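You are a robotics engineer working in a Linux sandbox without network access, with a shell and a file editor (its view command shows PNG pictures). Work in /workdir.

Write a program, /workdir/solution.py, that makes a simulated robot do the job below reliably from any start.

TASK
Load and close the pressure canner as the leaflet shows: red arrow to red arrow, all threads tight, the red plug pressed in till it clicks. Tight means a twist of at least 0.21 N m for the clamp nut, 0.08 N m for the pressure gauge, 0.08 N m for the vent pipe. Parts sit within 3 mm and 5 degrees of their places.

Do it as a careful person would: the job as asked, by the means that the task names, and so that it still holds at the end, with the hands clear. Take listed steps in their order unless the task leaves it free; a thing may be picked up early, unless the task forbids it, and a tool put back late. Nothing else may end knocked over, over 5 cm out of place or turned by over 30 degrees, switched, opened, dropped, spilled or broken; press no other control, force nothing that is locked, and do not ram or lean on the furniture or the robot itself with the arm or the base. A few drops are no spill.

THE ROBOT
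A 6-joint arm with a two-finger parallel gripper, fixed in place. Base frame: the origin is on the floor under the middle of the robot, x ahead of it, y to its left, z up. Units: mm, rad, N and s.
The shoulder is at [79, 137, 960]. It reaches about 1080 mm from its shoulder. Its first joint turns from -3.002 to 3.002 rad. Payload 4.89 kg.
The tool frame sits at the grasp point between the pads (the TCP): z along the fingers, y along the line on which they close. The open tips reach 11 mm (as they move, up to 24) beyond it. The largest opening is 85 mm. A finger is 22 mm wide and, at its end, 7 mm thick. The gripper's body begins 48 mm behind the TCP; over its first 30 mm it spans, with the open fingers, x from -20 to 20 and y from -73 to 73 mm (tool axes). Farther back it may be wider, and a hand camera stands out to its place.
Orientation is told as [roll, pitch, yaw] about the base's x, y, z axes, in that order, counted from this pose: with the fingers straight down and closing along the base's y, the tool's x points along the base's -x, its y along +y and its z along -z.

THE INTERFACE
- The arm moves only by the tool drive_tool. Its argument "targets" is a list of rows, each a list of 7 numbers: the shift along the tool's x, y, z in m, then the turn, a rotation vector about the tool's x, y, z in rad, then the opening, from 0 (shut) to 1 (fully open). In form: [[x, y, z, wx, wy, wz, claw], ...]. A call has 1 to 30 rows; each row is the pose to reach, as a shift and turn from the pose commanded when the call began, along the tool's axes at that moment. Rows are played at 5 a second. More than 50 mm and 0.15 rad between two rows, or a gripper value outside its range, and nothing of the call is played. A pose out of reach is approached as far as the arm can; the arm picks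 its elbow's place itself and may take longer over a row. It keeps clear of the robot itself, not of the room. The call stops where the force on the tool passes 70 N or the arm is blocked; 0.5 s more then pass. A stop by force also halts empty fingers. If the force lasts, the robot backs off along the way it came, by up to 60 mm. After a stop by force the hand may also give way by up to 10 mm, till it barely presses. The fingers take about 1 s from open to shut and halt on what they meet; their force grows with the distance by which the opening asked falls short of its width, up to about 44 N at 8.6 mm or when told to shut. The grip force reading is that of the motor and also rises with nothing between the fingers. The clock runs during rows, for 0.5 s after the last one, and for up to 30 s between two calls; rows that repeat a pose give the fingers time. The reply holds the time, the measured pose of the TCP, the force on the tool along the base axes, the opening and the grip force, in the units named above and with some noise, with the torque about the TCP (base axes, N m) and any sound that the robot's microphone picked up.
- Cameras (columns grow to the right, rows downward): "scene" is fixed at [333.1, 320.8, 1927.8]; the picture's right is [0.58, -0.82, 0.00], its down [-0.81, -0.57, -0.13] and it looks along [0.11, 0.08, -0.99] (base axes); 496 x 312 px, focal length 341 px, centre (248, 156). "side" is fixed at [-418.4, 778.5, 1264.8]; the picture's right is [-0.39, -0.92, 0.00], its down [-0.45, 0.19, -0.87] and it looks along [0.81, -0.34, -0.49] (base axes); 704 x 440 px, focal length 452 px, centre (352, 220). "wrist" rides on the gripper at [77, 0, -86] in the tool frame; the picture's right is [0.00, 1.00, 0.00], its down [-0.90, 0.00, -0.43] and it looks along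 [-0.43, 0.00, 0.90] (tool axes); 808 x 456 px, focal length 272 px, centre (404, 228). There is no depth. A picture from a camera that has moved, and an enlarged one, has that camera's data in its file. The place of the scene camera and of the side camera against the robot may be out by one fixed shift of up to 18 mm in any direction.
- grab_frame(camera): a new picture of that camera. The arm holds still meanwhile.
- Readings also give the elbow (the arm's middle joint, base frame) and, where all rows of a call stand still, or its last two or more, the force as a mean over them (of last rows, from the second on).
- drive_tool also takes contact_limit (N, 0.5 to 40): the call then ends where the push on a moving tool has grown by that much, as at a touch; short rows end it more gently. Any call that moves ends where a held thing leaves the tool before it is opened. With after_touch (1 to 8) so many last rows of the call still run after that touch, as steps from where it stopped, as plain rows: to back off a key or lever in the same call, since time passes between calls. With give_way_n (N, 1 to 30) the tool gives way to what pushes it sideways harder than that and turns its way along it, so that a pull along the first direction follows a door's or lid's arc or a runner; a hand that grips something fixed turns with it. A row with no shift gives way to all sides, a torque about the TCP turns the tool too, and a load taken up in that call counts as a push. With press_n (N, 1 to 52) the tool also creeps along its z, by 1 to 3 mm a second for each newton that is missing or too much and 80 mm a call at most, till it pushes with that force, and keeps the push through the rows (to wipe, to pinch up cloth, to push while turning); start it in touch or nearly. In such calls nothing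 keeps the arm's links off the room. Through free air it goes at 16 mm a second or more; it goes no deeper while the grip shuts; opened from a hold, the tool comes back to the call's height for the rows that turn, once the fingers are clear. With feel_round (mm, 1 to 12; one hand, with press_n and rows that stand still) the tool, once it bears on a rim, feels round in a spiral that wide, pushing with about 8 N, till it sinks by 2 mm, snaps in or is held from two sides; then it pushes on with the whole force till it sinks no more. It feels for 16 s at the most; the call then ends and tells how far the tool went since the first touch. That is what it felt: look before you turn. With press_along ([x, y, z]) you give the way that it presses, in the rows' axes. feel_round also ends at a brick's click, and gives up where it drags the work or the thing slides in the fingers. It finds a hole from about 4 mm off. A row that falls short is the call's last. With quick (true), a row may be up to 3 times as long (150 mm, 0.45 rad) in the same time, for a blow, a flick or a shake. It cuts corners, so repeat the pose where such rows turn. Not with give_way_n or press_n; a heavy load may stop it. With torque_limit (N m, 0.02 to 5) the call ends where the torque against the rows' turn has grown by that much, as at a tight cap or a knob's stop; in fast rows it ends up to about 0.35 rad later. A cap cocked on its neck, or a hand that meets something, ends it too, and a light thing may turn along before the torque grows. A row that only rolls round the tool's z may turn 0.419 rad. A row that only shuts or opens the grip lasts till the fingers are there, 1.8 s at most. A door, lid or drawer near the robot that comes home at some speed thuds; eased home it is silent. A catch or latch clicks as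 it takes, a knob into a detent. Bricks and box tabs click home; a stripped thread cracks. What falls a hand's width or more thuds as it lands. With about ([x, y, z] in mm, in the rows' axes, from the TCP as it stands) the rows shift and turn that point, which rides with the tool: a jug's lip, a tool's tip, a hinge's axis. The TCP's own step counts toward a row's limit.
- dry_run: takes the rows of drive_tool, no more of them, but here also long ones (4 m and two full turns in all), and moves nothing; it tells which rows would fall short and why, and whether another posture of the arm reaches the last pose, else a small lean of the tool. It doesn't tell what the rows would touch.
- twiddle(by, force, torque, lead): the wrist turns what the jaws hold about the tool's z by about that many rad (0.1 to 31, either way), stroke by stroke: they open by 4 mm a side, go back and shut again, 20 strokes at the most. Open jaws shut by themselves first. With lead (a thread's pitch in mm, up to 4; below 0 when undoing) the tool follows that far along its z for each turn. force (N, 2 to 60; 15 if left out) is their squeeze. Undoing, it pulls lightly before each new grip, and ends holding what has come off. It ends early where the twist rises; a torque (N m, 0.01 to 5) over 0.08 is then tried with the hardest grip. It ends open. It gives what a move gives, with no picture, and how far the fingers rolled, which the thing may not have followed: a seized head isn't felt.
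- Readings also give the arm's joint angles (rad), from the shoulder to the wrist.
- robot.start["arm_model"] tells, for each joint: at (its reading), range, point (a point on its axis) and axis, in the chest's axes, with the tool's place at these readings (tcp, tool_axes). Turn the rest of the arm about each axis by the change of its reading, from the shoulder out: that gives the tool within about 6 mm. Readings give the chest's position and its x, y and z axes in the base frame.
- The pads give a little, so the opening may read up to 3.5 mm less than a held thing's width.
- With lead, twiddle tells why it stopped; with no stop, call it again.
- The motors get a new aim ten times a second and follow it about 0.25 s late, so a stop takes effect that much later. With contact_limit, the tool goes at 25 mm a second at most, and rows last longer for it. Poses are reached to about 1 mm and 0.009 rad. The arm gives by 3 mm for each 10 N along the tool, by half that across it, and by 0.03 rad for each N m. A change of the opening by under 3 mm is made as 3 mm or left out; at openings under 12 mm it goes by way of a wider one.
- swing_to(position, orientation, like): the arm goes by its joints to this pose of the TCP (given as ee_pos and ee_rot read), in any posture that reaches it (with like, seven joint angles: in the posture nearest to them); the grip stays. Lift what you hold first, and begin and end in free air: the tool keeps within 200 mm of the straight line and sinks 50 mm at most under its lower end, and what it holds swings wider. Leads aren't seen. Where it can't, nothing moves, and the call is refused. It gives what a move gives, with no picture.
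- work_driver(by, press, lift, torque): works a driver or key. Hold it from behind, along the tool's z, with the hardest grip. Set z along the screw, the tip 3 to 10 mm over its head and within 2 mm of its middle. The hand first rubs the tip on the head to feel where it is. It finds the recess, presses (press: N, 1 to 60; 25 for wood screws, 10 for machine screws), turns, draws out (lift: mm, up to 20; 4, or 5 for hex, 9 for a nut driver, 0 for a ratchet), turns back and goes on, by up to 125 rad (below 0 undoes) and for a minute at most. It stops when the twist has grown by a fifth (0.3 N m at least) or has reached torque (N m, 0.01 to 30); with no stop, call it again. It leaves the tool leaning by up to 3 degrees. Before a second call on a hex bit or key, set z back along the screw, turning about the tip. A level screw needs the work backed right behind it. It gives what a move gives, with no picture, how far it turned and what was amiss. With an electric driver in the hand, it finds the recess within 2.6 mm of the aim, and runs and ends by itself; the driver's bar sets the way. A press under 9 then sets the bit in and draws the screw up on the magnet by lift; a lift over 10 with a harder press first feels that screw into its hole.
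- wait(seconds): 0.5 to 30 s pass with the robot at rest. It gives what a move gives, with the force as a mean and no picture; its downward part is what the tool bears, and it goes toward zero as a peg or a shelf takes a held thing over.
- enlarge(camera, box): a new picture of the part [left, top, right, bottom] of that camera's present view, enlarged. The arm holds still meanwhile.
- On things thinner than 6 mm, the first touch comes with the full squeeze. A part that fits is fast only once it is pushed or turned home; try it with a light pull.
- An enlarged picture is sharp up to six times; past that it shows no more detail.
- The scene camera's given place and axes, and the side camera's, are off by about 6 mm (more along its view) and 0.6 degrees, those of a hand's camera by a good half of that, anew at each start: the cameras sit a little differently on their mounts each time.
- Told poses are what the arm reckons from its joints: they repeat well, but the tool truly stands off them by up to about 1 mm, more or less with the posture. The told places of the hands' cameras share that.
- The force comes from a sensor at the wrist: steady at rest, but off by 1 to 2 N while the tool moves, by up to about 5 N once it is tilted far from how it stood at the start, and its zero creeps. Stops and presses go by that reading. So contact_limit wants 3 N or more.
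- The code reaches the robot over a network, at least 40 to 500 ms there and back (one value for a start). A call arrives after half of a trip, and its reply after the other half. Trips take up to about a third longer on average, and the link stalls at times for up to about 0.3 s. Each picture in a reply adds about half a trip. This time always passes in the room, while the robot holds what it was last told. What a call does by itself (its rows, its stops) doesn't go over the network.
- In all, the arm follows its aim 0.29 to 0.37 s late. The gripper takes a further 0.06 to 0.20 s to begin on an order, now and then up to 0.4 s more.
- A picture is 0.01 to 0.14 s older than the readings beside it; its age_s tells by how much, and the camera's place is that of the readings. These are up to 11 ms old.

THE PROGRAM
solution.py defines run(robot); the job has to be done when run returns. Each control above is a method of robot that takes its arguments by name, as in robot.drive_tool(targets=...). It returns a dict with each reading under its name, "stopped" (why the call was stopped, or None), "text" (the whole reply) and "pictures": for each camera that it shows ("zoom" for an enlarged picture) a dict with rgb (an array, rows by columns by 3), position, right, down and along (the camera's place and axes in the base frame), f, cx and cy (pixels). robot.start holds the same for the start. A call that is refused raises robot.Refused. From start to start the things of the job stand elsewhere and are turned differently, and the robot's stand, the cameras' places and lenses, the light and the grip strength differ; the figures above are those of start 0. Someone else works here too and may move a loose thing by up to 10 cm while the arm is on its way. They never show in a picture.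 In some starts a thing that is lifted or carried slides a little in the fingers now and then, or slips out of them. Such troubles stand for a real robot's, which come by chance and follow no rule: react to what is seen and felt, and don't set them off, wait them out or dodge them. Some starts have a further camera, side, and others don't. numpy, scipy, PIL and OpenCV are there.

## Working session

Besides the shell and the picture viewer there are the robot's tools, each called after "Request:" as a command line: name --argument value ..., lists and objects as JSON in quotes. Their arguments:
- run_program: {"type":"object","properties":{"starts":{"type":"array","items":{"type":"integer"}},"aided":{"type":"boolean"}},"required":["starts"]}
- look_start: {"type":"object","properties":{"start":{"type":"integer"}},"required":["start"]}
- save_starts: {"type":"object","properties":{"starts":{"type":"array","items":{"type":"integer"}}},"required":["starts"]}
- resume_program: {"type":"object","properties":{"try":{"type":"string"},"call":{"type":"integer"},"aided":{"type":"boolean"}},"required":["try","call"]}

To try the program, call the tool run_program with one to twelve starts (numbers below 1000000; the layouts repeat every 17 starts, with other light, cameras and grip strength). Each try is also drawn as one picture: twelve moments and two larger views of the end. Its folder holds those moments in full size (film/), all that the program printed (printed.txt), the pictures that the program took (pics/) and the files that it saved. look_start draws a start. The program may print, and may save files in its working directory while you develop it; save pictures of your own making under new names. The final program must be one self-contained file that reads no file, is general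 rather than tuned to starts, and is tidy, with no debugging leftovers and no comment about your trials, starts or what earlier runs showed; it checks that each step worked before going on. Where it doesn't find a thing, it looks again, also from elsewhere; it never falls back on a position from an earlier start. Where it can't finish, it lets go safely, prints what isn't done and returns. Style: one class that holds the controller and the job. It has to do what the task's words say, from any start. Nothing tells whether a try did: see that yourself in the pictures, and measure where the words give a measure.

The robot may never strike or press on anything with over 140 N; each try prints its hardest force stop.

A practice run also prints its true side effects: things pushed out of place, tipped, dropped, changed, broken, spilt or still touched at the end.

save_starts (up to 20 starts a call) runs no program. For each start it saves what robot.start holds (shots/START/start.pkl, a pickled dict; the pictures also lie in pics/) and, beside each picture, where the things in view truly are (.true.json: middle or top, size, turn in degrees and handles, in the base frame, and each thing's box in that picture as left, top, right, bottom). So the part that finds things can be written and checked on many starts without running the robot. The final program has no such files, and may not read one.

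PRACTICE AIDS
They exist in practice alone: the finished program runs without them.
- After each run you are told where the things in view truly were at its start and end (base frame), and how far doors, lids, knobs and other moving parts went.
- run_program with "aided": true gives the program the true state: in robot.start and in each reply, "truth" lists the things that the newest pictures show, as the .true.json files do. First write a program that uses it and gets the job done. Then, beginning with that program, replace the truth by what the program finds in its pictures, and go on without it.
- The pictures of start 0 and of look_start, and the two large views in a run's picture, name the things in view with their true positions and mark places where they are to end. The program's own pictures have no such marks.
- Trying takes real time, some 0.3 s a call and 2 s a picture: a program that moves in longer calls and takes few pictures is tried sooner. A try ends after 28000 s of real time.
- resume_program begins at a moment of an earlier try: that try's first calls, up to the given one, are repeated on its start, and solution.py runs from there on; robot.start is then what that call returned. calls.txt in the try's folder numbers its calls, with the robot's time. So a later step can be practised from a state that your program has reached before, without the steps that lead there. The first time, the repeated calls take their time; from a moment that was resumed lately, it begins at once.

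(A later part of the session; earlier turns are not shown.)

```bash
cd /workdir && cat src/f_arm* src/g_eyes*
```

```text
BENCH_HEIGHT = 735.0   # nominal; it is measured at each start
ROLL_LIMIT = 2.9
STAND_OFF = 40.0
VANTAGES = ((0.0, 0.0), (0.35, 0.3), (-0.35, 0.15))   # the rolls and leans by which repeated looks differ


class CannerLoader:
    """The controller and the job.

    A thing is a dict with its kind, its frame and its state: loose, held, seated (put in its place) or fitted."""

    def __init__(self, robot):
        self.robot, self.reply = robot, robot.start
        self.aim, self.opening = self.tool(), FULL_OPENING
        model = robot.start["arm_model"]
        points, axes = np.array(model["point"]), np.array(model["axis"])
        self.hub = points[0] + robot.start["chest position"]
        self.arm_length = sum(np.linalg.norm(np.cross(points[b] - points[a], axes[1])) for a, b in ((1, 3), (3, 4)))
        self.side_offset = (model["tcp"] - points[0]) @ axes[1]
        self.wrist_offset = abs((points[6] - points[5]) @ axes[5])
        self.hand_length = (model["tcp"] - points[5]) @ axes[6]
        self.table_z, self.table_colour = BENCH_HEIGHT, None
        self.wide_view = self.view_of(robot.start["pictures"]["wrist"])
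        self.camera = inverse(self.aim) @ self.wide_view["frame"]
        self.mount = np.eye(4)
        self.things, self.held, self.lost_at, self.clicked, self.misses = [], None, None, False, 0
        self.survey_points, self.bare_spots, self.walls = [], np.empty((0, 3)), np.empty((0, 4))

    # ------------------------------------------------------------ the arm

    def tool(self):
        return pose(self.reply["ee_pos"], Rotation.from_euler("xyz", self.reply["ee_rot"]).as_matrix() @ TOOL_DOWN)

    def wrist(self, position, along):
        """For a TCP and a tool axis: the tool's axes with the last joint at zero, the wrist's joints, the reach to spare."""
        centre = position - self.hand_length * along
        offset = centre - self.hub
        heading = np.arctan2(offset[1], offset[0]) - np.arcsin(min(1, self.side_offset / np.hypot(*offset[:2])))
        side = polar(1, heading + np.pi / 2)
        inward = unit(np.cross(side, along))
        joints = centre + np.array([0 * side, self.wrist_offset * inward, self.wrist_offset * inward - self.side_offset * side])
        stretch = np.linalg.norm(joints[2] - self.hub)
        return np.column_stack([inward, np.cross(along, inward), along]), joints, min(self.arm_length - stretch, stretch - 220)

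    def spare_reach(self, frame):
        return self.wrist(frame[:3, 3], frame[:3, 2])[2]

    def roll_of(self, frame):
        """The last joint's angle in that pose."""
        axes = self.wrist(frame[:3, 3], frame[:3, 2])[0]
        return np.arctan2(frame[:3, 0] @ axes[:, 1], frame[:3, 0] @ axes[:, 0])

    def rolled(self, position, along, roll):
        return spun(pose(position, self.wrist(position, along)[0]), roll)

    def between(self, start, end, shares):
        """Poses on the way from start to end. The last joint turns evenly and so never meets its stops."""
        rolls = self.roll_of(start), self.roll_of(end)
        blends = [start + share * (end - start) for share in shares]
        return [self.rolled(blend[:3, 3], unit(blend[:3, 2]), rolls[0] + share * (rolls[1] - rolls[0]))
                for blend, share in zip(blends, shares)]

    def row(self, shift=(0, 0, 0), rotation=(0, 0, 0)):
        return [*np.divide(shift, 1000.0).tolist(), *map(float, rotation), float(self.opening / FULL_OPENING)]

    def play(self, rows, end, **options):
        """Plays rows that lead to the pose end. Gives the reason if they were cut short."""
        self.reply = self.robot.drive_tool(targets=rows, **options)
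        self.clicked |= any(sound in self.reply["text"].partition("heard")[2] for sound in ("snap", "click"))
        stopped, lag = self.reply["stopped"], inverse(end) @ self.tool()
        astray = (np.linalg.norm(lag[:3, 3]) > 2 + 0.3 * np.linalg.norm(self.reply["ft_force"])
                  or np.linalg.norm(turn_of(lag[:3, :3])) > 0.015 + 0.04 * np.linalg.norm(self.reply["moment"]))
        self.aim = self.tool() if stopped or astray or "press_n" in options else end
        if self.held and self.reply["width"] < self.held["width"] - 6:
            thing, self.held = self.held, None
            self.lose(thing, self.tool() @ thing["hold"])
            raise RuntimeError(f"the {thing['kind']} slipped out of the fingers")
        return stopped

    def follow(self, path, **options):
        steps = [inverse(self.aim) @ frame for frame in path]
        return self.play([self.row(step[:3, 3], turn_of(step[:3, :3])) for step in steps], path[-1], **options)

    def move(self, goal, tries=3):
        """Goes straight to a pose through free air, starting and ending softly."""
        probes = self.between(self.aim, goal, np.linspace(0, 1, 13))
        angle = 12 * max(np.linalg.norm(turn_of(a[:3, :3].T @ b[:3, :3])) for a, b in zip(probes, probes[1:]))
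        pace = max(np.linalg.norm((goal - self.aim)[:3, 3]) / 45, angle / 0.135)
        legs = int(max(pace / 24, angle / 2.8)) + 1
        count = int(pace / legs) + 4
        speeds = np.minimum(np.minimum(np.arange(count), np.arange(count)[::-1]) + 1, 3)
        for end in self.between(self.aim, goal, np.arange(1, legs + 1) / legs):
            stopped = self.follow(self.between(self.aim, end, np.cumsum(speeds) / speeds.sum()))
            if stopped:
                raise RuntimeError(f"a move was stopped: {stopped}")
        if np.abs(self.aim - goal).max() > 0.012:
            if tries == 1:
                raise RuntimeError("the arm does not get where it is sent")
            self.move(goal, tries - 1)

    def feel_to(self, goal, limit, slow=8.0):
        """Goes straight to a pose, slowly over its last mm, and ends at a touch. Gives whether it touched."""
        length = max(np.linalg.norm((goal - self.aim)[:3, 3]), 0.1)
        slow = min(slow, length)
        marks = np.concatenate([np.linspace(0, length - slow, int((length - slow) / 15) + 2)[1:],
                                np.linspace(length - slow, length, min(int(slow / 1.5), 16) + 2)[1:]])
        return bool(self.follow(self.between(self.aim, goal, marks / length), contact_limit=limit))

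    def grip(self, opening):
        """Sets the fingers and gives the width they reach."""
        self.opening = float(np.clip(opening, 0, FULL_OPENING))
        self.play([self.row()] * 2, self.aim)
        return self.reply["width"]

    # ------------------------------------------------------------ keeping clear

    def obstacles(self, but=None):
        """Upright cylinders (x, y, top, radius) round all that stands in the way."""
        rows = [self.walls]
        for thing in self.things:
            shape, frame = PARTS[thing["kind"]]["shape"], thing["frame"]
            if thing is but or thing is self.held:
                continue
            if frame[2, 2] > 0.99:
                rows.append(carried(shape, frame)["blocks"][:, [0, 1, 3, 4]])
            else:
                radii = np.maximum(shape["edges"][:, 12:], 2)
                rows.append(np.hstack([apply(frame, shape["edges"][:, :3]) + radii * UP, radii]))
        return np.vstack(rows)

    def distances(self, balls, obstacles):
        """How far each ball (x, y, z, radius) is from the nearest obstacle or the table."""
        low, high = balls[:, :2].min(0) - 170, balls[:, :2].max(0) + 170
        near = obstacles[np.all((obstacles[:, :2] > low) & (obstacles[:, :2] < high), axis=1)
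                         & (obstacles[:, 2] > np.min(balls[:, 2] - balls[:, 3]) - 40)]
        beside = np.hypot(balls[:, :1] - near[:, 0], balls[:, 1:2] - near[:, 1]) - near[:, 3]
        above = balls[:, 2:3] - near[:, 2]
        apart = np.where((beside > 0) & (above > 0), np.hypot(beside, above), np.maximum(beside, above))
        return np.minimum(apart.min(axis=1, initial=1e3), balls[:, 2] - self.table_z) - balls[:, 3]

    def clearances(self, frame, opening, obstacles):
        """The room round the fingers' pieces, and round the hand's body, the camera and the wrist, in that pose."""
        pieces = np.array(finger_pieces(opening))
        balls = np.vstack([table(apply(frame, HAND_BALLS[:, :3]), HAND_BALLS[:, 3:]),
                           table(self.wrist(frame[:3, 3], frame[:3, 2])[1], 58)])
        fingers = self.distances(table(apply(frame, pieces.reshape(-1, 3)), 0), obstacles)
        return fingers.reshape(len(pieces), -1).min(1), self.distances(balls, obstacles)

    def room(self, frame, obstacles):
        """The least room round the hand and its load."""
        rooms = list(self.clearances(frame, self.opening, obstacles))
        if self.held:
            rooms.append(self.distances(table(span(self.held["kind"], frame @ self.held["hold"]), 0), obstacles))
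        return np.concatenate(rooms).min()

    def strain(self, frame, opening, obstacles):
        """How awkward a working pose is: about 0 for an easy one, infinite for an impossible one."""
        roll = abs(self.roll_of(frame))
        if roll > ROLL_LIMIT - 0.15 or self.spare_reach(frame) < 12 or frame[2, 2] > -0.55:
            return np.inf
        fingers, body = self.clearances(frame, opening, obstacles)
        if fingers.min() < 0.5 or body.min() < 3:
            return np.inf
        return np.sum(ramp(fingers, 10, 0) ** 2) + 3 * np.sum(ramp(body, 30, 0) ** 2) + 0.03 * roll

    def lifted(self, frame, height):
        """The pose raised to that height, and drawn in as far as the reach asks."""
        frame = shifted(frame, (height - frame[2, 3]) * UP)
        for _ in range(20):
            if self.spare_reach(frame) < 8 and np.linalg.norm(frame[:2, 3] - self.hub[:2]) > 700:
                frame = shifted(frame, 4 * unit((self.hub - frame[:3, 3]) * (1, 1, 0)))
        return frame

    def travel(self, goal):
        """Goes up, across and down to a pose, as low as the things between allow."""
        obstacles = self.obstacles()
        for height in max(self.aim[2, 3], goal[2, 3]) + np.arange(0, 360, 15):
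            start, end = self.lifted(self.aim, height), self.lifted(goal, height)
            count = int(max(gap(start, end) / 20, abs(self.roll_of(start) - self.roll_of(end)) / 0.2)) + 4
            if all(self.room(frame, obstacles) > 22 for frame in self.between(start, end, np.linspace(0, 1, count))):
                break
        for stop in (start, end, goal):
            if np.abs(stop - self.aim).max() > 0.01:
                self.move(stop)

    # ------------------------------------------------------------ looking

    def view_of(self, picture):
        axes = Rotation.from_matrix(np.column_stack([picture[key] for key in ("right", "down", "along")])).as_matrix()
        classes = colour_classes(picture["rgb"], table_colour_of(picture["rgb"], self.table_colour))
        return {"rgb": picture["rgb"], "frame": pose(picture["position"], axes), "f": picture["f"], "blurred": {},
                "centre": np.array([picture["cx"], picture["cy"]]) - 0.5, "classes": classes,
                "ground": classes[TABLE], "region": table_region(classes)}

    def look(self, point=None, half=0.0):
        """A view from the wrist camera: all of it, or enlarged to half mm round a point."""
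        if point is None:
            picture = self.robot.grab_frame(camera="wrist")["pictures"]["wrist"]
        else:
            pixel, depth = project(dict(self.wide_view, frame=self.tool() @ self.camera @ self.mount), point)
            whole = np.array(self.wide_view["rgb"].shape[1::-1])
            size = whole * np.clip(half * self.wide_view["f"] / depth / whole[1], 1 / 12, 1 / 2)
            pixel = np.clip(pixel, size, whole - size)
            box = np.rint([*(pixel - size), *(pixel + size)]).astype(int).tolist()
            picture = self.robot.enlarge(camera="wrist", box=box)["pictures"]["zoom"]
        view = self.view_of(picture)
        view["frame"] = view["frame"] @ self.mount
        view["free"] = free_pixels(view, [apply(self.tool(), piece) for piece in finger_pieces(self.reply["width"])])
        canner = free_pixels(view, [span(thing["kind"], thing["frame"]) for thing in self.borne("pot")[:1]])
        view["ground"] = np.maximum(view["ground"], 0.7 * (1 - canner), dtype=np.float16)
        return view

    def past_load(self, view):
        """The view without what the held thing hides."""
        if not self.held:
            return view
        return dict(view, free=view["free"] * free_pixels(view, [span(self.held["kind"], self.tool() @ self.held["hold"])]))

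    def viewpoint(self, point, distance, roll=0.0, lean=0.0, slant=0.25):
        """A free pose from which the camera sees the point, its line of sight that far off the tool's axis."""
        outward, obstacles = unit((point - self.hub) * (1, 1, 0)), self.obstacles()
        for _ in range(60):
            along = outward * np.sin(lean) - UP * np.cos(lean)
            frame = pose(point)
            for _ in range(4):
                axes = self.rolled(frame[:3, 3], along, roll)[:3, :3]
                frame = pose(point - axes @ (self.camera[:3, 3] + distance * polar(-np.sin(slant), 0, np.cos(slant))), axes)
            if self.spare_reach(frame) < 25:
                lean += 0.05
            elif self.room(frame, obstacles) < 25:
                distance += 20
            else:
                return frame
        raise RuntimeError("no viewpoint is in reach")

    def share_seen(self, point, frame, obstacles):
        """How much of the place round a point the camera sees past the obstacles, with the tool in that pose."""
        blocks = np.insert(obstacles[obstacles[:, 2] > point[2] + 10], 2, 0, axis=1)
        return unhidden(blocks, point + polar(12, angles(8)), (frame @ self.camera)[:3, 3]).mean()

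    def look_round(self, point, distance, half=None, but=None):
        """Two views of a place, from different sides from which the least is in the way."""
        obstacles, options = self.obstacles(but), []
        offset, lean = VANTAGES[self.misses % len(VANTAGES)]
        for roll in offset + np.array([-0.7, 0.7, -1.5, 1.5, -2.4, 2.4]):
            frame = self.viewpoint(point, distance, roll, lean, slant=0.3)
            seen = self.share_seen(point, frame, obstacles)
            options.append((0.1 * abs(roll) + 0.05 * abs(roll - self.roll_of(self.aim)) - seen, roll, frame))
        options.sort(key=lambda option: option[0])
        second = next(option for option in options if abs(wrap(option[1] - options[0][1])) > 1.3)
        views = []
        for _, _, frame in (options[0], second):
            self.travel(frame)
            views.append(self.past_load(self.look(point, half) if half else self.look()))
        return views

    def plan_survey(self):
        """Chooses points to look at, on two arcs across the table. The scene camera tells where the table is."""
        scene = self.view_of(self.robot.start["pictures"]["scene"])
        rows, columns = np.nonzero((scene["classes"][TABLE] > 0.7) & (scene["region"] > 0))
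        if not len(rows):
            raise RuntimeError("the table is not to be seen")
        foot = np.array([*self.hub[:2], self.table_z])
        x, y, _ = np.median(on_level(scene, np.column_stack([columns, rows]), self.table_z), axis=0) - foot
        heading = np.arctan2(y, x)
        self.travel(self.viewpoint(foot + polar(600, heading), 520, slant=0.2))
        view = self.look()
        for radius, order in ((560, 1), (850, -1)):
            arc = foot + polar(radius, heading + np.arange(-900, 901, 10) / radius)
            arc = arc[sample(np.float32(view["region"]), project(view, arc)[0][None])[0] > 0.5]
            if len(arc) > 30:
                stops = np.linspace(14, len(arc) - 15, (len(arc) - 30) // 45 + 2)
                self.survey_points += list(arc[stops.astype(int)][::order])

    def survey(self, roll=0.0):
        views, (offset, lean) = [], VANTAGES[self.misses % len(VANTAGES)]
        for point in self.survey_points:
            self.travel(self.viewpoint(point, 450, roll + offset, lean, slant=0.2))
            views.append(self.past_load(self.look()))
        return views

    def calibrate(self, pot, views):
        """Looks at the pot from all round, and so measures its place, the table's height and how the camera sits."""
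        rim, close = apply(pot["frame"], POT_RIM * UP), []
        for distance, roll, lean in ((330, -2.6, 0), (230, -1.1, -0.1), (300, 0, 0.45), (230, 1.1, -0.1), (330, 2.6, 0.3)):
            self.travel(self.viewpoint(rim, distance, roll, lean))
            close.append(self.look(rim, 150))
        frame, support, mount = fit_pot_and_camera(pot["frame"], close, views)
        if support < 0.6:
            raise RuntimeError("the views of the pot do not agree")
        pot["frame"], self.mount, self.table_z = frame, mount, frame[2, 3]
        for view in views:
            view["frame"] = view["frame"] @ mount

    def map_surroundings(self, views):
        """Finds the bare table, and the height of whatever else stands there, such as the leaflet or a wall.

        A point is free air if some view shows the table behind it."""
        steps = np.arange(-1300, 1300, 15.0)
        cells = np.stack([*np.meshgrid(steps, steps), np.full((len(steps),) * 2, self.table_z)], -1)
        levels = np.arange(0, 300, 20.0)
        backdrops = [cv2.erode(np.float32(view["classes"][TABLE] > 0.6) * view["free"] * view["region"], np.ones((3, 3)))
                     for view in views]
        free = np.array([np.any([sample(backdrop, project(view, cells + level * UP)[0]) > 0.9
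                                 for view, backdrop in zip(views, backdrops)], axis=0) for level in levels])
        bare = free[0]
        self.bare_spots = cells[cv2.distanceTransform(np.uint8(bare), cv2.DIST_L2, 5) * 15 > 60]
        taken = np.zeros(bare.shape, np.uint8)
        for thing in self.things:
            corners = np.int32(np.rint((span(thing["kind"], thing["frame"])[:, :2] - steps[0]) / 15))
            cv2.fillConvexPoly(taken, cv2.convexHull(corners), 1)
        other = np.uint8(~bare & (cv2.dilate(taken, np.ones((3, 3))) == 0))
        behind = np.any([sample(np.float32(bare), (self.hub[:2] + share * (cells[..., :2] - self.hub[:2]) - steps[0]) / 15) > 0.5
                         for share in np.linspace(0.3, 1, 30)], axis=0)
        solid = (cv2.morphologyEx(other, cv2.MORPH_OPEN, np.ones((5, 5))) > 0) & behind
        solid &= cv2.dilate(np.uint8(bare), np.ones((17, 17))) > 0
        heights = np.where(free.any(0), levels[free.argmax(0)], levels[-1])
        self.walls = table((cells + heights[..., None] * UP)[solid], 8)

    def take_stock(self):
        """Finds the pot, calibrates the camera on it, and then finds everything else."""
        self.plan_survey()
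        for roll in (0.0, 1.0, -1.0):
            views = self.survey(roll)
            self.table_colour = np.median([table_colour_of(view["rgb"], self.table_colour) for view in views], axis=0)
            pots = [pot for view in views for pot in detect([view], ["pot"], self.table_z)]
            self.things = [dict(pot, state="loose") for pot in sorted(pots, key=lambda pot: -pot["score"])[:1]]
            self.map_surroundings(views)
            try:
                if self.things:
                    self.calibrate(self.things[0], views)
                    self.things[0]["state"] = "fitted"
                    self.register(views, [kind for kind in PARTS if kind != "pot"])
                    return self.map_surroundings(views)
            except RuntimeError as trouble:
                print(f"Looking again: {trouble}.")
        raise RuntimeError("the pot is not to be found")

    def register(self, views, kinds, near=None, level=None):
        """Adds the things that the views show, on the table or on a level of the canner, and that were not known."""
        known = [thing for thing in self.things if thing is not self.held
                 and (level is None or thing["kind"] not in BASES and span(thing["kind"], thing["frame"])[:, 2].max() > level + 5)]
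        new = [dict(thing, state="loose", level=level) for thing in detect(views, kinds, level or self.table_z, near)
               if not any(overlap(thing, other) for other in known)
               and (level is None or thing["score"] > 0.5 and gap(thing["frame"], self.fitted("pot")["frame"]) < 125)]
        self.things += new
        return new

    def forget(self, thing):
        self.things = [other for other in self.things if other is not thing]

    def lose(self, thing, frame):
        self.forget(thing)
        self.lost_at = np.array([*frame[:2, 3], self.table_z])

    def levels(self):
        """The heights in and on the canner on which a fallen part may lie."""
        kinds = {thing["kind"] for thing in self.borne()}
        if "lid" in kinds:
            return [self.table_z + LID_SEAT + LID_TOP]
        return [self.table_z + POT_FLOOR + RACK_PLATE * ("rack" in kinds) + 70 * k for k in range(1 + ("jar" in kinds))]

    def search(self, kind):
        """Looks for a part round where one was lost, then in the canner and, if none is known, all over the table."""
        rim, kinds = apply(self.fitted("pot")["frame"], POT_RIM * UP), look_alikes(kind)
        spot, self.lost_at = self.lost_at, None
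        if spot is not None and self.register(self.look_round(spot, 340), kinds):
            return
        for roll in (0.0, 1.2, -1.2):
            views = self.look_round(rim, 260, 140)
            in_canner = any(self.register(views, [kind], level=level) for level in self.levels())
            if in_canner or self.candidates(kind) or self.register(self.survey(roll), kinds):
                return

    def candidates(self, kind):
        """The loose things that may be of that kind; a look-alike counts till it has been seen from close by."""
        things = [thing for thing in self.things if thing["state"] == "loose" and
                  (thing["kind"] == kind or thing["kind"] in look_alikes(kind) and not thing.get("examined"))]
        return sorted(things, key=lambda thing: (thing["kind"] != kind, not thing["level"], thing["score"] < 0.3,
                                                 self.distance_of(thing)))

    def distance_of(self, thing):
        return gap(thing["frame"], pose(self.hub))

    def examine(self, kind):
        """Gives a loose part of that kind, freshly measured from close by. A doubtful one gets another look."""
        self.opening = FULL_OPENING
        for _ in range(6):
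            if self.lost_at is not None or not self.candidates(kind):
                self.search(kind)
            if not self.candidates(kind):
                break
            thing = self.candidates(kind)[0]
            middle = middle_of(thing["kind"], thing["frame"])
            size = np.linalg.norm(span(thing["kind"], thing["frame"]) - middle, axis=1).max()
            views = self.look_round(middle, 230 + size / 2, size + 30, but=thing)
            self.lose(thing, thing["frame"])
            for found in self.register(views, look_alikes(kind), middle, thing["level"]):
                centred = np.linalg.norm(middle_of(found["kind"], found["frame"]) - middle) < 30
                found["examined"], self.lost_at = centred and found["score"] > 0.45 - 0.03 * self.misses, None
                if found["examined"] and found["kind"] == kind:
                    return found
            self.misses += 1
        raise RuntimeError(f"the {kind} is not to be found")

    def fitted(self, kind):
        return next(thing for thing in self.things if thing["kind"] == kind and thing["state"] == "fitted")

    def borne(self, base=None):
        """The pot with all that it bears, or just one base (pot, rack or lid) with the small parts on it."""
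        things = [thing for thing in self.things if thing["state"] in ("seated", "fitted")]
        return [thing for thing in things if base in (None, thing["kind"])
                or thing["kind"] not in BASES and SEATS[thing["kind"]]["base"] == base]

    def shape_of(self, things, frame):
        """The edges of these things in the given frame, with the whole canner to hide them."""
        def shapes(group):
            return join(*[carried(PARTS[thing["kind"]]["shape"], inverse(frame) @ thing["frame"]) for thing in group])
        return {"edges": shapes(things)["edges"], "blocks": shapes(self.borne())["blocks"]}

    def refit(self, base, views, doubt, reaches=(3, 2, 1.2, 0.8), starts=()):
        """Refines the place of the whole canner, or of one base on it. Gives whether the views bear it out."""
        things, before = self.borne(base), self.fitted(base or "pot")["frame"]
        shape = self.shape_of(things, before)
        views, doubts = [self.past_load(view) for view in views], [doubt, doubt, min(doubt, 1), 1e-4, 1e-4, doubt / 100]
        frame, support, _ = best_fit_of(fit(shape, start, views, doubts, reaches) for start in (before, *starts))
        if support < 0.3:
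            return False
        for thing in things:
            thing["frame"] = frame @ inverse(before) @ thing["frame"]
        return True

    def check_canner(self, views, doubt):
        """Makes sure that the canner stands where it stood. If it does not, finds it anew by the pot's red arrow."""
        if not self.refit(None, views, doubt):
            views = self.look_round(apply(self.fitted("pot")["frame"], POT_RIM * UP), 400)
            starts = [spun(frame, spin) for view in views for _, frame in guesses("pot", view, self.table_z)
                      for spin in (0, -0.06, 0.06)]
            self.refit(None, views, 10, (10, 6, 4, 2.5, 1.5, 1), starts)
            raise RuntimeError("the canner was not where it had been")

    def measure_hold(self, view):
        """Sees how the held part sits in the fingers: it may have slid down between the pads, or swung."""
        thing, tool = self.held, self.tool()
        part, across = PARTS[thing["kind"]], unit(tool[:3, 1] * (1, 1, 0))
        axes = np.column_stack([np.cross(across, UP), across, UP])
        results = []
        for slide, play, handicap in ((0, 0.15, 0), (6, 0.15, 0.03), (0, 2, 0.12), (6, 2, 0.15)):
            frame, support, _ = fit_turns(part["shape"], part["period"] * (part["period"] <= 60),
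                                          shifted(tool @ thing["hold"], -slide * UP), [view],
                                          [play, 0.3, 2, 0.01, 0.05, 0.06], (5, 3.5, 2.5, 1.5, 1, 0.7), axes=axes)
            results.append((support - handicap, frame))
        support, frame = max(results, key=lambda result: result[0])
        if support > 0.3:
            thing["hold"] = inverse(tool) @ frame
```

```bash
cd /workdir && cat src/h_job*
```

```text
    # ------------------------------------------------------------ planning a grasp

    def seat(self, kind, number, like=np.eye(4)):
        """The frame of a part in its place, in that of its turns which is nearest to the frame like."""
        spec = SEATS[kind]
        seat = self.fitted(spec["base"])["frame"] @ pose(spec["places"][number])
        return spun(seat, min(spec.get("turns", [0]), key=lambda spin: abs(wrap(yaw_of(seat) + spin - yaw_of(like)))))

    def seats(self, kind, number):
        """All the frames in which a part may be put into its place."""
        seat = shifted(self.seat(kind, number), SEATS[kind]["rest"] * UP)
        return [spun(seat, spin) for spin in SEATS[kind].get("turns", angles(24))]

    def grasps(self, thing):
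        """Ways to take a part, the plainest first: (cost, the tool's frame in the part's, width, opening)."""
        kind, frame = thing["kind"], thing["frame"]
        height, width, lowest = PARTS[kind]["grip"]
        length = hull_points(PARTS[kind]["shape"])[:, 2].max()
        level = np.arctan2(frame[2, 1], frame[2, 0])
        flats = PARTS[kind].get("flats", 24)
        spins = np.pi / 2 + np.arange(flats) * 2 * np.pi / flats if abs(frame[2, 2]) > 0.99 else (level, level + np.pi)
        grips = [(height, width, turn(spin * UP) @ turn([0, lean, 0]) @ TOOL_DOWN, lean) for spin in spins
                 for lean in np.radians(np.arange(-180, 180, 5))]
        if abs(frame[2, 2]) < 0.15 and length < 65:
            grips += [(length / 2, length, turn((level + lean) * UP) @ turn([0, np.pi / 2, 0]) @ TOOL_DOWN
                       @ turn(side * UP), np.pi / 2) for side in (-np.pi / 2, np.pi / 2) for lean in np.radians(np.arange(-50, 51, 5))]
        options = []
        for height, width, axes, lean in grips:
            sideways, _, down = frame[2, :3] @ axes
            if down > -0.6:
                continue
            above_ground = apply(frame, height * UP)[2] - (thing["level"] or self.table_z)
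            for aside in (0, -2, 2, -4, 4):
                depth = min(10, (above_ground - 2 + aside * sideways - 11 * abs(sideways)) / -down)
                if np.cos(lean) > 0.5:
                    depth = min(depth, (height - lowest + aside * axes[2, 0] - 11 * abs(axes[2, 0])) / np.cos(lean))
                grasp = pose(height * UP + axes @ (aside, 0, depth - tip_reach(width)), axes)
                slants = np.array([np.arccos(min(-down, 1)), abs(lean)])
                cost = np.sum(3 * slants + 2 * slants ** 2 + 1.5 * (slants > 0.04)) + 0.15 * abs(aside) + 0.3 * max(0, 5 - depth)
                if depth > 0.5:
                    options += [(cost + extra, grasp, width, width + margin) for margin, extra in ((22, 0), (10, 0.4))]
        return sorted(options, key=lambda option: option[0])

    def best_seat(self, seats, grasp, width, obstacles):
        """Of these frames for the part, the one that is easiest for the hand: (strain, frame)."""
        return min(((self.strain(seat @ grasp, width + 9, obstacles), seat) for seat in seats), key=lambda s: s[0])

    def plan(self, thing, seats, obstacles):
        """The best way to take a thing so that it can go into one of these frames: (grasp, width, opening), or None."""
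        best, least, placing = None, np.inf, {}
        any_turn = len(seats) > 12 and seats[0][2, 2] > 0.99
        for cost, grasp, width, opening in self.grasps(thing):
            if cost >= least:
                break
            tool = thing["frame"] @ grasp
            before = tool @ pose(-STAND_OFF * UP)
            if min(self.spare_reach(before), self.spare_reach(shifted(tool, 30 * UP))) < 8:
                continue
            cost += self.strain(tool, opening, obstacles)
            if cost < least and self.strain(before, opening, obstacles) < np.inf:
                cost += 1 - self.share_seen(middle_of(thing["kind"], thing["frame"]), before, obstacles)
                key = (*np.round(grasp[2], 2), width) if any_turn else id(grasp)
                if key not in placing:
                    placing[key] = self.best_seat(seats, grasp, width, obstacles)[0]
                if cost + placing[key] < least:
                    best, least = (grasp, width, opening), cost + placing[key]
        return best

    # ------------------------------------------------------------ taking and putting

    def pick(self, thing, grasp, width, opening):
        """Takes a thing, after a last look from just before it unless something hides it from there."""
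        kind, before = thing["kind"], thing["frame"]
        self.opening = opening
        self.travel(before @ grasp @ pose(-STAND_OFF * UP))
        if self.share_seen(middle_of(kind, before), self.aim, self.obstacles(but=thing)) > 0.7:
            view = self.look()
            thing["frame"], support = fit_part(kind, before, [view], level=2, height=0.5, reaches=(4, 2.5, 1.5, 1))
            if support < 0.35 or gap(thing["frame"], before) > 5 or colour_match(kind, thing["frame"], view, 0)[0] < 0.15:
                self.lose(thing, before)
                raise RuntimeError(f"the {kind} has been moved")
        frame = thing["frame"]
        goal = pose(frame[:3, 3], turn_between(before[:3, 2], frame[:3, 2]) @ before[:3, :3]) @ grasp
        self.aim = self.tool()
        self.move(goal @ pose(-(STAND_OFF - 8) * UP))
        self.feel_to(goal, 6)
        if np.linalg.norm((self.tool() - goal)[:3, 3]) > 3:
            raise RuntimeError(f"the fingers met something on the way to the {kind}")
        reached = self.grip(0)
        if not width - 5 < reached < width + 4:
            self.grip(opening)
            raise RuntimeError(f"the fingers missed the {kind}")
        hold = inverse(self.tool()) @ frame
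        hold[1, 3] -= apply(hold, grasp[2, 3] * UP)[1] if abs(hold[1, 2]) < 0.5 else 0
        thing.update(state="held", hold=hold, width=reached, grasp=grasp)
        self.held = thing

    def release(self, state):
        """Lets go of the held thing where it is."""
        thing, self.held = self.held, None
        thing.update(state=state, frame=self.tool() @ thing["hold"], level=None)
        self.grip(thing["width"] + 10)

    def withdraw(self):
        self.move(self.aim @ pose(-STAND_OFF * UP))

    def table_seats(self, thing):
        """Lists of frames on free, handy spots of the table: for the thing stood up, on its side, or as it lies."""
        kind, frame = thing["kind"], thing["frame"]
        size = np.linalg.norm(span(kind, frame) - middle_of(kind, frame), axis=1).max()
        tall = self.obstacles(but=thing) + (0, 0, 1e3, 0)
        rooms = self.distances(table(self.bare_spots + 500 * UP, size), tall)
        reaches = np.linalg.norm((self.bare_spots - self.hub)[:, :2], axis=1)
        costs = (np.linalg.norm(self.bare_spots - frame[:3, 3], axis=1) + 12 * np.maximum(0, 70 - rooms)
                 + 10 * np.maximum(0, abs(reaches - 640) - 150) + 1e4 * (rooms < 15))
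        stances = [np.eye(3)] * (kind != "pipe") + [turn([0, np.pi / 2, 0])] * int(frame[2, 2] < -0.5) + [frame[:3, :3]]
        for _ in range(3):
            spot = self.bare_spots[np.argmin(costs)]
            costs += 2e3 * (np.linalg.norm(self.bare_spots - spot, axis=1) < 120)
            for axes in stances:
                lift = -span(kind, pose(axes=axes))[:, 2].min()
                yield [pose(spot + lift * UP, turn(spin * UP) @ axes) for spin in angles(24)]

    def plan_stopover(self, thing, seats, obstacles):
        """A plan and frames on the table for a thing that lies awkwardly, if possible such that it can go on from there."""
        makeshift = None, None
        for frames in self.table_seats(thing):
            plan = self.plan(thing, frames, obstacles)
            if plan:
                makeshift = makeshift if makeshift[0] else (plan, frames)
                handy = [bool(self.plan(dict(thing, frame=frame, level=None), seats, obstacles)) for frame in frames[::2]]
                frames = [frames[2 * k] for k in range(12) if handy[k - 1] and handy[k] and handy[(k + 1) % 12]]
                plan = frames and self.plan(thing, frames, obstacles)
                if plan:
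                    return plan, frames
        return makeshift

    def set_down(self, seats):
        """Puts the held thing on the table in one of these frames."""
        thing = self.held
        _, seat = self.best_seat(seats, thing["grasp"], thing["width"], self.obstacles())
        self.travel(shifted(seat @ thing["grasp"], 25 * UP))
        self.measure_hold(self.look())
        self.aim = self.tool()
        goal = self.tool_for(seat)
        self.move(shifted(goal, 15 * UP))
        self.feel_to(shifted(goal, -4 * UP), 4, slow=12)
        self.release("loose")
        self.withdraw()

    def fetch(self, kind, number):
        """Takes a part so that it can go to its place. One that lies too awkwardly is first moved to a better spot."""
        for _ in range(3):
            thing = self.examine(kind)
            seats, obstacles = self.seats(kind, number), self.obstacles(but=thing)
            plan = self.plan(thing, seats, obstacles)
            if plan:
                self.pick(thing, *plan)
                return thing
            plan, frames = self.plan_stopover(thing, seats, obstacles)
            if not plan:
                break
            self.pick(thing, *plan)
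            self.set_down(frames)
        raise RuntimeError(f"the {kind} cannot be taken as it lies")

    def tool_for(self, seat):
        """The tool's pose that puts the held part in this frame. A part whose turn is free is only set straight."""
        hold = self.held["hold"]
        if "turns" not in SEATS[self.held["kind"]]:
            now = self.aim @ hold
            seat = pose(seat[:3, 3], turn_between(now[:3, 2], seat[:3, 2]) @ now[:3, :3])
        return seat @ inverse(hold)

    def height_over(self, seat):
        return (self.tool() @ self.held["hold"])[2, 3] - seat[2, 3]

    def sight_seat(self, kind, over):
        """Measures the base of the held part from where the load does not hide it; over is the hand's pose above it."""
        base = SEATS[kind]["base"]
        if kind in BASES:
            obstacles = self.obstacles()
            self.travel(min((over @ pose((0, side, -20)) for side in (-190, 190)), key=lambda frame:
                            gap(frame, self.aim) + 1e3 * (self.spare_reach(frame) < 20 or self.room(frame, obstacles) < 22)))
            views = [self.look()]
            self.measure_hold(views[0])
        elif base == "rack":
            self.travel(over)
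            views = [self.look()]
        else:
            views = self.look_round(apply(self.fitted("lid")["frame"], BOSS_TOP * UP), 230, 135)
        self.check_canner(views, 1.5)
        self.refit(base, views, 1.0)

    def insert(self, thing, number):
        """Brings the held part over its place, lines it up by sight, lowers it by feel and lets go."""
        kind, spec, self.clicked = thing["kind"], SEATS[thing["kind"]], False
        _, seat = self.best_seat(self.seats(kind, number), thing["grasp"], thing["width"], self.obstacles())
        rise = (spec["hover"] - spec["rest"]) * UP
        self.sight_seat(kind, shifted(seat @ thing["grasp"], rise))
        seat = self.seat(kind, number, like=seat) if "turns" in spec else pose(self.seat(kind, number)[:3, 3], seat[:3, :3])
        self.travel(shifted(seat @ thing["grasp"], spec["hover"] * UP))
        view = self.look()
        self.measure_hold(view)
        if kind not in BASES:
            self.check_canner([view], 0.01)
        self.aim = self.tool()
        goal = self.tool_for(seat)
        self.move(shifted(goal, (spec["hover"] - 4) * UP))
        error = (goal - self.tool())[:3, 3] * (1, 1, 0)
        self.feel_to(shifted(goal, 0.7 * error + (spec["rest"] - 4) * UP), 6, slow=22)
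        first = self.height_over(seat) - spec["rest"]
        if first > 1.8:
            self.play([self.row()] * 3, self.aim, press_n=9, feel_round=3, press_along=(-UP @ self.aim[:3, :3]).tolist())
            if self.height_over(seat) - spec["rest"] > max(1.8, min(3, first - 2.5)):
                self.move(shifted(self.aim, (spec["hover"] - self.height_over(seat)) * UP))
                raise RuntimeError(f"the {kind} does not go into its place")
        self.release("seated")
        thing.update(number=number, lift=spec["rest"], snug=False)

    # ------------------------------------------------------------ fastening

    def roll_by(self, angle, sink=0.0, step=0.41, **options):
        """Rolls about the tool's axis while sinking along it. Gives whether the roll was cut short."""
        count = int(abs(angle) / step) + 1
        rows = [self.row(share * sink * UP, share * angle * UP) for share in np.arange(1, count + 1) / count]
        return bool(self.play(rows, spun(self.aim @ pose(sink * UP), angle), **options))

    def twist(self):
        """The torque that the tool bears at rest, as a mean of a few readings."""
        return np.mean([self.reply["moment"][2]] + [self.robot.wait(seconds=0.5)["moment"][2] for _ in range(2)])

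    def come_from_above(self, thing, height, roll):
        """Brings the open fingers upright round a part that stands in its place, the TCP at that height."""
        goal = self.rolled(np.array([*thing["frame"][:2, 3], height]), -UP, roll)
        if self.aim[2, 2] > -0.98 or gap(goal, self.aim) > 6 or self.aim[2, 3] > height + 8:
            self.travel(shifted(goal, STAND_OFF * UP))
            self.feel_to(goal, 6)
            if self.tool()[2, 3] > height + 3:
                raise RuntimeError(f"the fingers met something on the way to the {thing['kind']}")
        else:
            square = self.rolled(goal[:3, 3], -UP, self.roll_of(self.aim))
            if np.abs(square - self.aim).max() > 0.05:
                self.move(square)
            self.roll_by(roll - self.roll_of(self.aim))

    def screw(self, thing, target):
        """Turns a threaded part down, stroke by stroke, till it takes the target twist."""
        kind, spec, place = thing["kind"], SEATS[thing["kind"]], thing["frame"][:2, 3]
        width, period = PARTS[kind]["grip"][1], np.radians(PARTS[kind]["period"])
        seat = self.seat(kind, thing["number"])
        square = yaw_of(self.rolled(seat[:3, 3], -UP, 0)) - yaw_of(thing["frame"]) - np.pi / 2
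        first = -1.0 if thing["snug"] else -ROLL_LIMIT
        roll, turned = first + (square - first) % period, 0.0
        self.opening = width + 14
        while turned < 2 * np.pi * (spec["rest"] / PITCH + 2):
            self.come_from_above(thing, seat[2, 3] + thing["lift"] + spec["tips"] + tip_reach(width), roll)
            idle = self.reply["moment"][2]
            if not width - 3.5 < self.grip(width - 5) < width + 4:
                raise RuntimeError(f"the fingers find no {kind} to turn")
            stroke = ROLL_LIMIT - roll
            sink = min(thing["lift"], stroke * PITCH / (2 * np.pi))
            thing["snug"] = (thing["snug"] or self.roll_by(stroke, sink, torque_limit=0.08)) and self.tighten(target, idle)
            stroke = self.roll_of(self.aim) - roll
            turned += stroke
            thing["lift"] = max(0, thing["lift"] - stroke * PITCH / (2 * np.pi))
            thing["frame"] = pose((*place, seat[2, 3] + thing["lift"]), turn((yaw_of(self.aim) - np.pi / 2) * UP))
            self.grip(width + 10)
            if thing["snug"]:
                if thing["lift"] > 3:
                    raise RuntimeError(f"the {kind} jams on its thread")
                return self.withdraw()
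            roll = -ROLL_LIMIT + (roll + stroke + ROLL_LIMIT) % period
        raise RuntimeError(f"the {kind} does not get tight")

    def tighten(self, target, idle):
        """Turns on in small steps with the full grip. Gives whether the twist reached the target and most of it stays.

        A little less will do where the fingers begin to ride over the corners, for then they can give no more."""
        narrowest = self.grip(0)
        for step in range(40):
            twist, narrowest = self.reply["moment"][2] - idle, min(narrowest, self.reply["width"])
            riding = self.reply["width"] > narrowest + 0.6
            if twist > target * (0.75 if riding else 1) and self.twist() - idle > 0.58 * target:
                return True
            if self.roll_of(self.aim) > ROLL_LIMIT or (step > 12 and twist < 0.04):
                return False
            self.roll_by(np.clip(0.25 * (target - twist), 0.035, 0.08))
        return False

    def press_home(self, thing):
        """Presses the plug with the shut fingertips till it clicks."""
        seat = self.seat(thing["kind"], thing["number"])
        top = span(thing["kind"], seat)[:, 2].max() + tip_reach(0)
        self.grip(0)
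        goal = self.rolled(np.array([*thing["frame"][:2, 3], top]), -UP, self.roll_of(self.aim))
        self.travel(shifted(goal, 15 * UP))
        self.feel_to(goal, 4, slow=15)
        for force in (20, 35, 50):
            self.play([self.row()] * 12, self.aim, press_n=force)
            if self.clicked:
                thing["frame"] = seat
                return self.withdraw()
        raise RuntimeError("the plug does not click")

    # ------------------------------------------------------------ the job

    def inspect(self, thing):
        """Draws the hand back and looks whether a part sits in its place. One that does not counts as loose again."""
        kind, period = thing["kind"], PARTS[thing["kind"]]["period"]
        self.withdraw()
        self.grip(max(self.opening, 60))
        seat = shifted(self.seat(kind, thing["number"], like=thing["frame"]), thing["lift"] * UP)
        thing["frame"], views = seat, [self.look()]
        for doubtful in (False, True):
            frame, support, _ = fit_turns(self.shape_of([thing], seat), period * (period <= 60), seat, views,
                                          [2, 2, 0.4, 0.02, 0.02, 0.06], (5, 3.5, 2.5, 1.5, 1, 0.7))
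            twisted = abs(wrap(yaw_of(frame) - yaw_of(seat))) if kind in BASES else 0
            if support > 0.45 and np.linalg.norm((frame - seat)[:3, 3]) < 2.6 and max(twisted, tilt_of(frame)) < 0.07:
                place = frame[:2, 3] if kind in (*BASES, "jar") else (frame + seat)[:2, 3] / 2
                thing["frame"] = pose((*place, seat[2, 3]), turn(yaw_of(frame) * UP))
                return
            if not doubtful:
                views = self.look_round(middle_of(kind, seat), 230, 135, but=thing)
                self.check_canner(views, 1.5)
                seat = thing["frame"]
        if support > 0.45:
            thing.update(state="loose", frame=frame, level=frame[2, 3])
        else:
            self.lose(thing, seat)
        raise RuntimeError(f"the {kind} does not sit in its place")

    def back_off(self):
        """Gets the hand clear after a step went wrong."""
        self.aim = self.tool()
        if not self.held:
            self.grip(min(self.reply["width"] + 10, FULL_OPENING))
        self.move(self.lifted(self.aim, self.aim[2, 3] + 30) if self.held else self.aim @ pose(-30 * UP))

    def persist(self, step, *details):
        """Carries out a step, and takes it up again as often as it goes wrong, up to ten times."""
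        self.misses = 0
        for attempt in range(10):
            try:
                if attempt:
                    self.back_off()
                return step(*details)
            except (RuntimeError, self.robot.Refused) as trouble:
                print(f"Trying again: {trouble}.")
                self.misses += 1
        raise RuntimeError("a step went wrong ten times")

    def install(self, kind, number):
        """Fetches, seats, fastens and checks one part, from whatever state an earlier attempt left it in."""
        thing = self.held or next((thing for thing in self.things if thing["state"] == "seated"), None) or self.fetch(kind, number)
        if self.held:
            self.insert(thing, number)
        if thing["lift"] == SEATS[kind]["rest"]:
            self.inspect(thing)
        if kind == "plug":
            self.press_home(thing)
        elif SEATS[kind]["rest"]:
            self.screw(thing, SEATS[kind]["twist"])
        thing["state"] = "fitted"

    def clamp(self):
        """Tightens the nuts crosswise and by stages, since each one bears on the others through the lid."""
        nuts = sorted((thing for thing in self.borne() if thing["kind"] == "nut"), key=lambda nut: nut["number"])
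        for target in NUT_TWISTS:
            for nut in nuts:
                self.persist(self.screw, nut, target)

    def steps(self):
        """The leaflet's steps. Of the pipe and the gauge, which share a step, the nearer one comes first."""
        kinds = list(SEATS)
        nearest = {kind: min(map(self.distance_of, self.candidates(kind)[:1]), default=np.inf) for kind in ("pipe", "gauge")}
        kinds[kinds.index("pipe"):kinds.index("gauge") + 1] = sorted(nearest, key=nearest.get)
        return [(kind, number) for kind in kinds for number in range(len(SEATS[kind]["places"]))]

    def stand_clear(self):
        """Puts down what is still held and lifts the hand away."""
        if self.held:
            hand = self.held["grasp"], self.held["width"], self.obstacles()
            self.set_down(min(self.table_seats(self.held), key=lambda frames: self.best_seat(frames, *hand)[0]))
        self.aim = self.tool()
        self.move(self.lifted(self.aim, max(self.aim[2, 3], self.table_z + 330)))

    def work(self):
        done = []
        try:
            self.take_stock()
            for kind, number in self.steps():
                self.persist(self.install, kind, number)
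                if number == len(SEATS[kind]["places"]) - 1:
                    if kind == "nut":
                        self.clamp()
                    done.append(kind)
            print("The canner is loaded and closed.")
        except (RuntimeError, self.robot.Refused) as trouble:
            print(f"Stopped: {trouble}. Not done: {', '.join(kind for kind in SEATS if kind not in done)}.")
        try:
            self.persist(self.stand_clear)
        except RuntimeError:
            print("The hand could not be brought clear.")


def run(robot):
    CannerLoader(robot).work()
```

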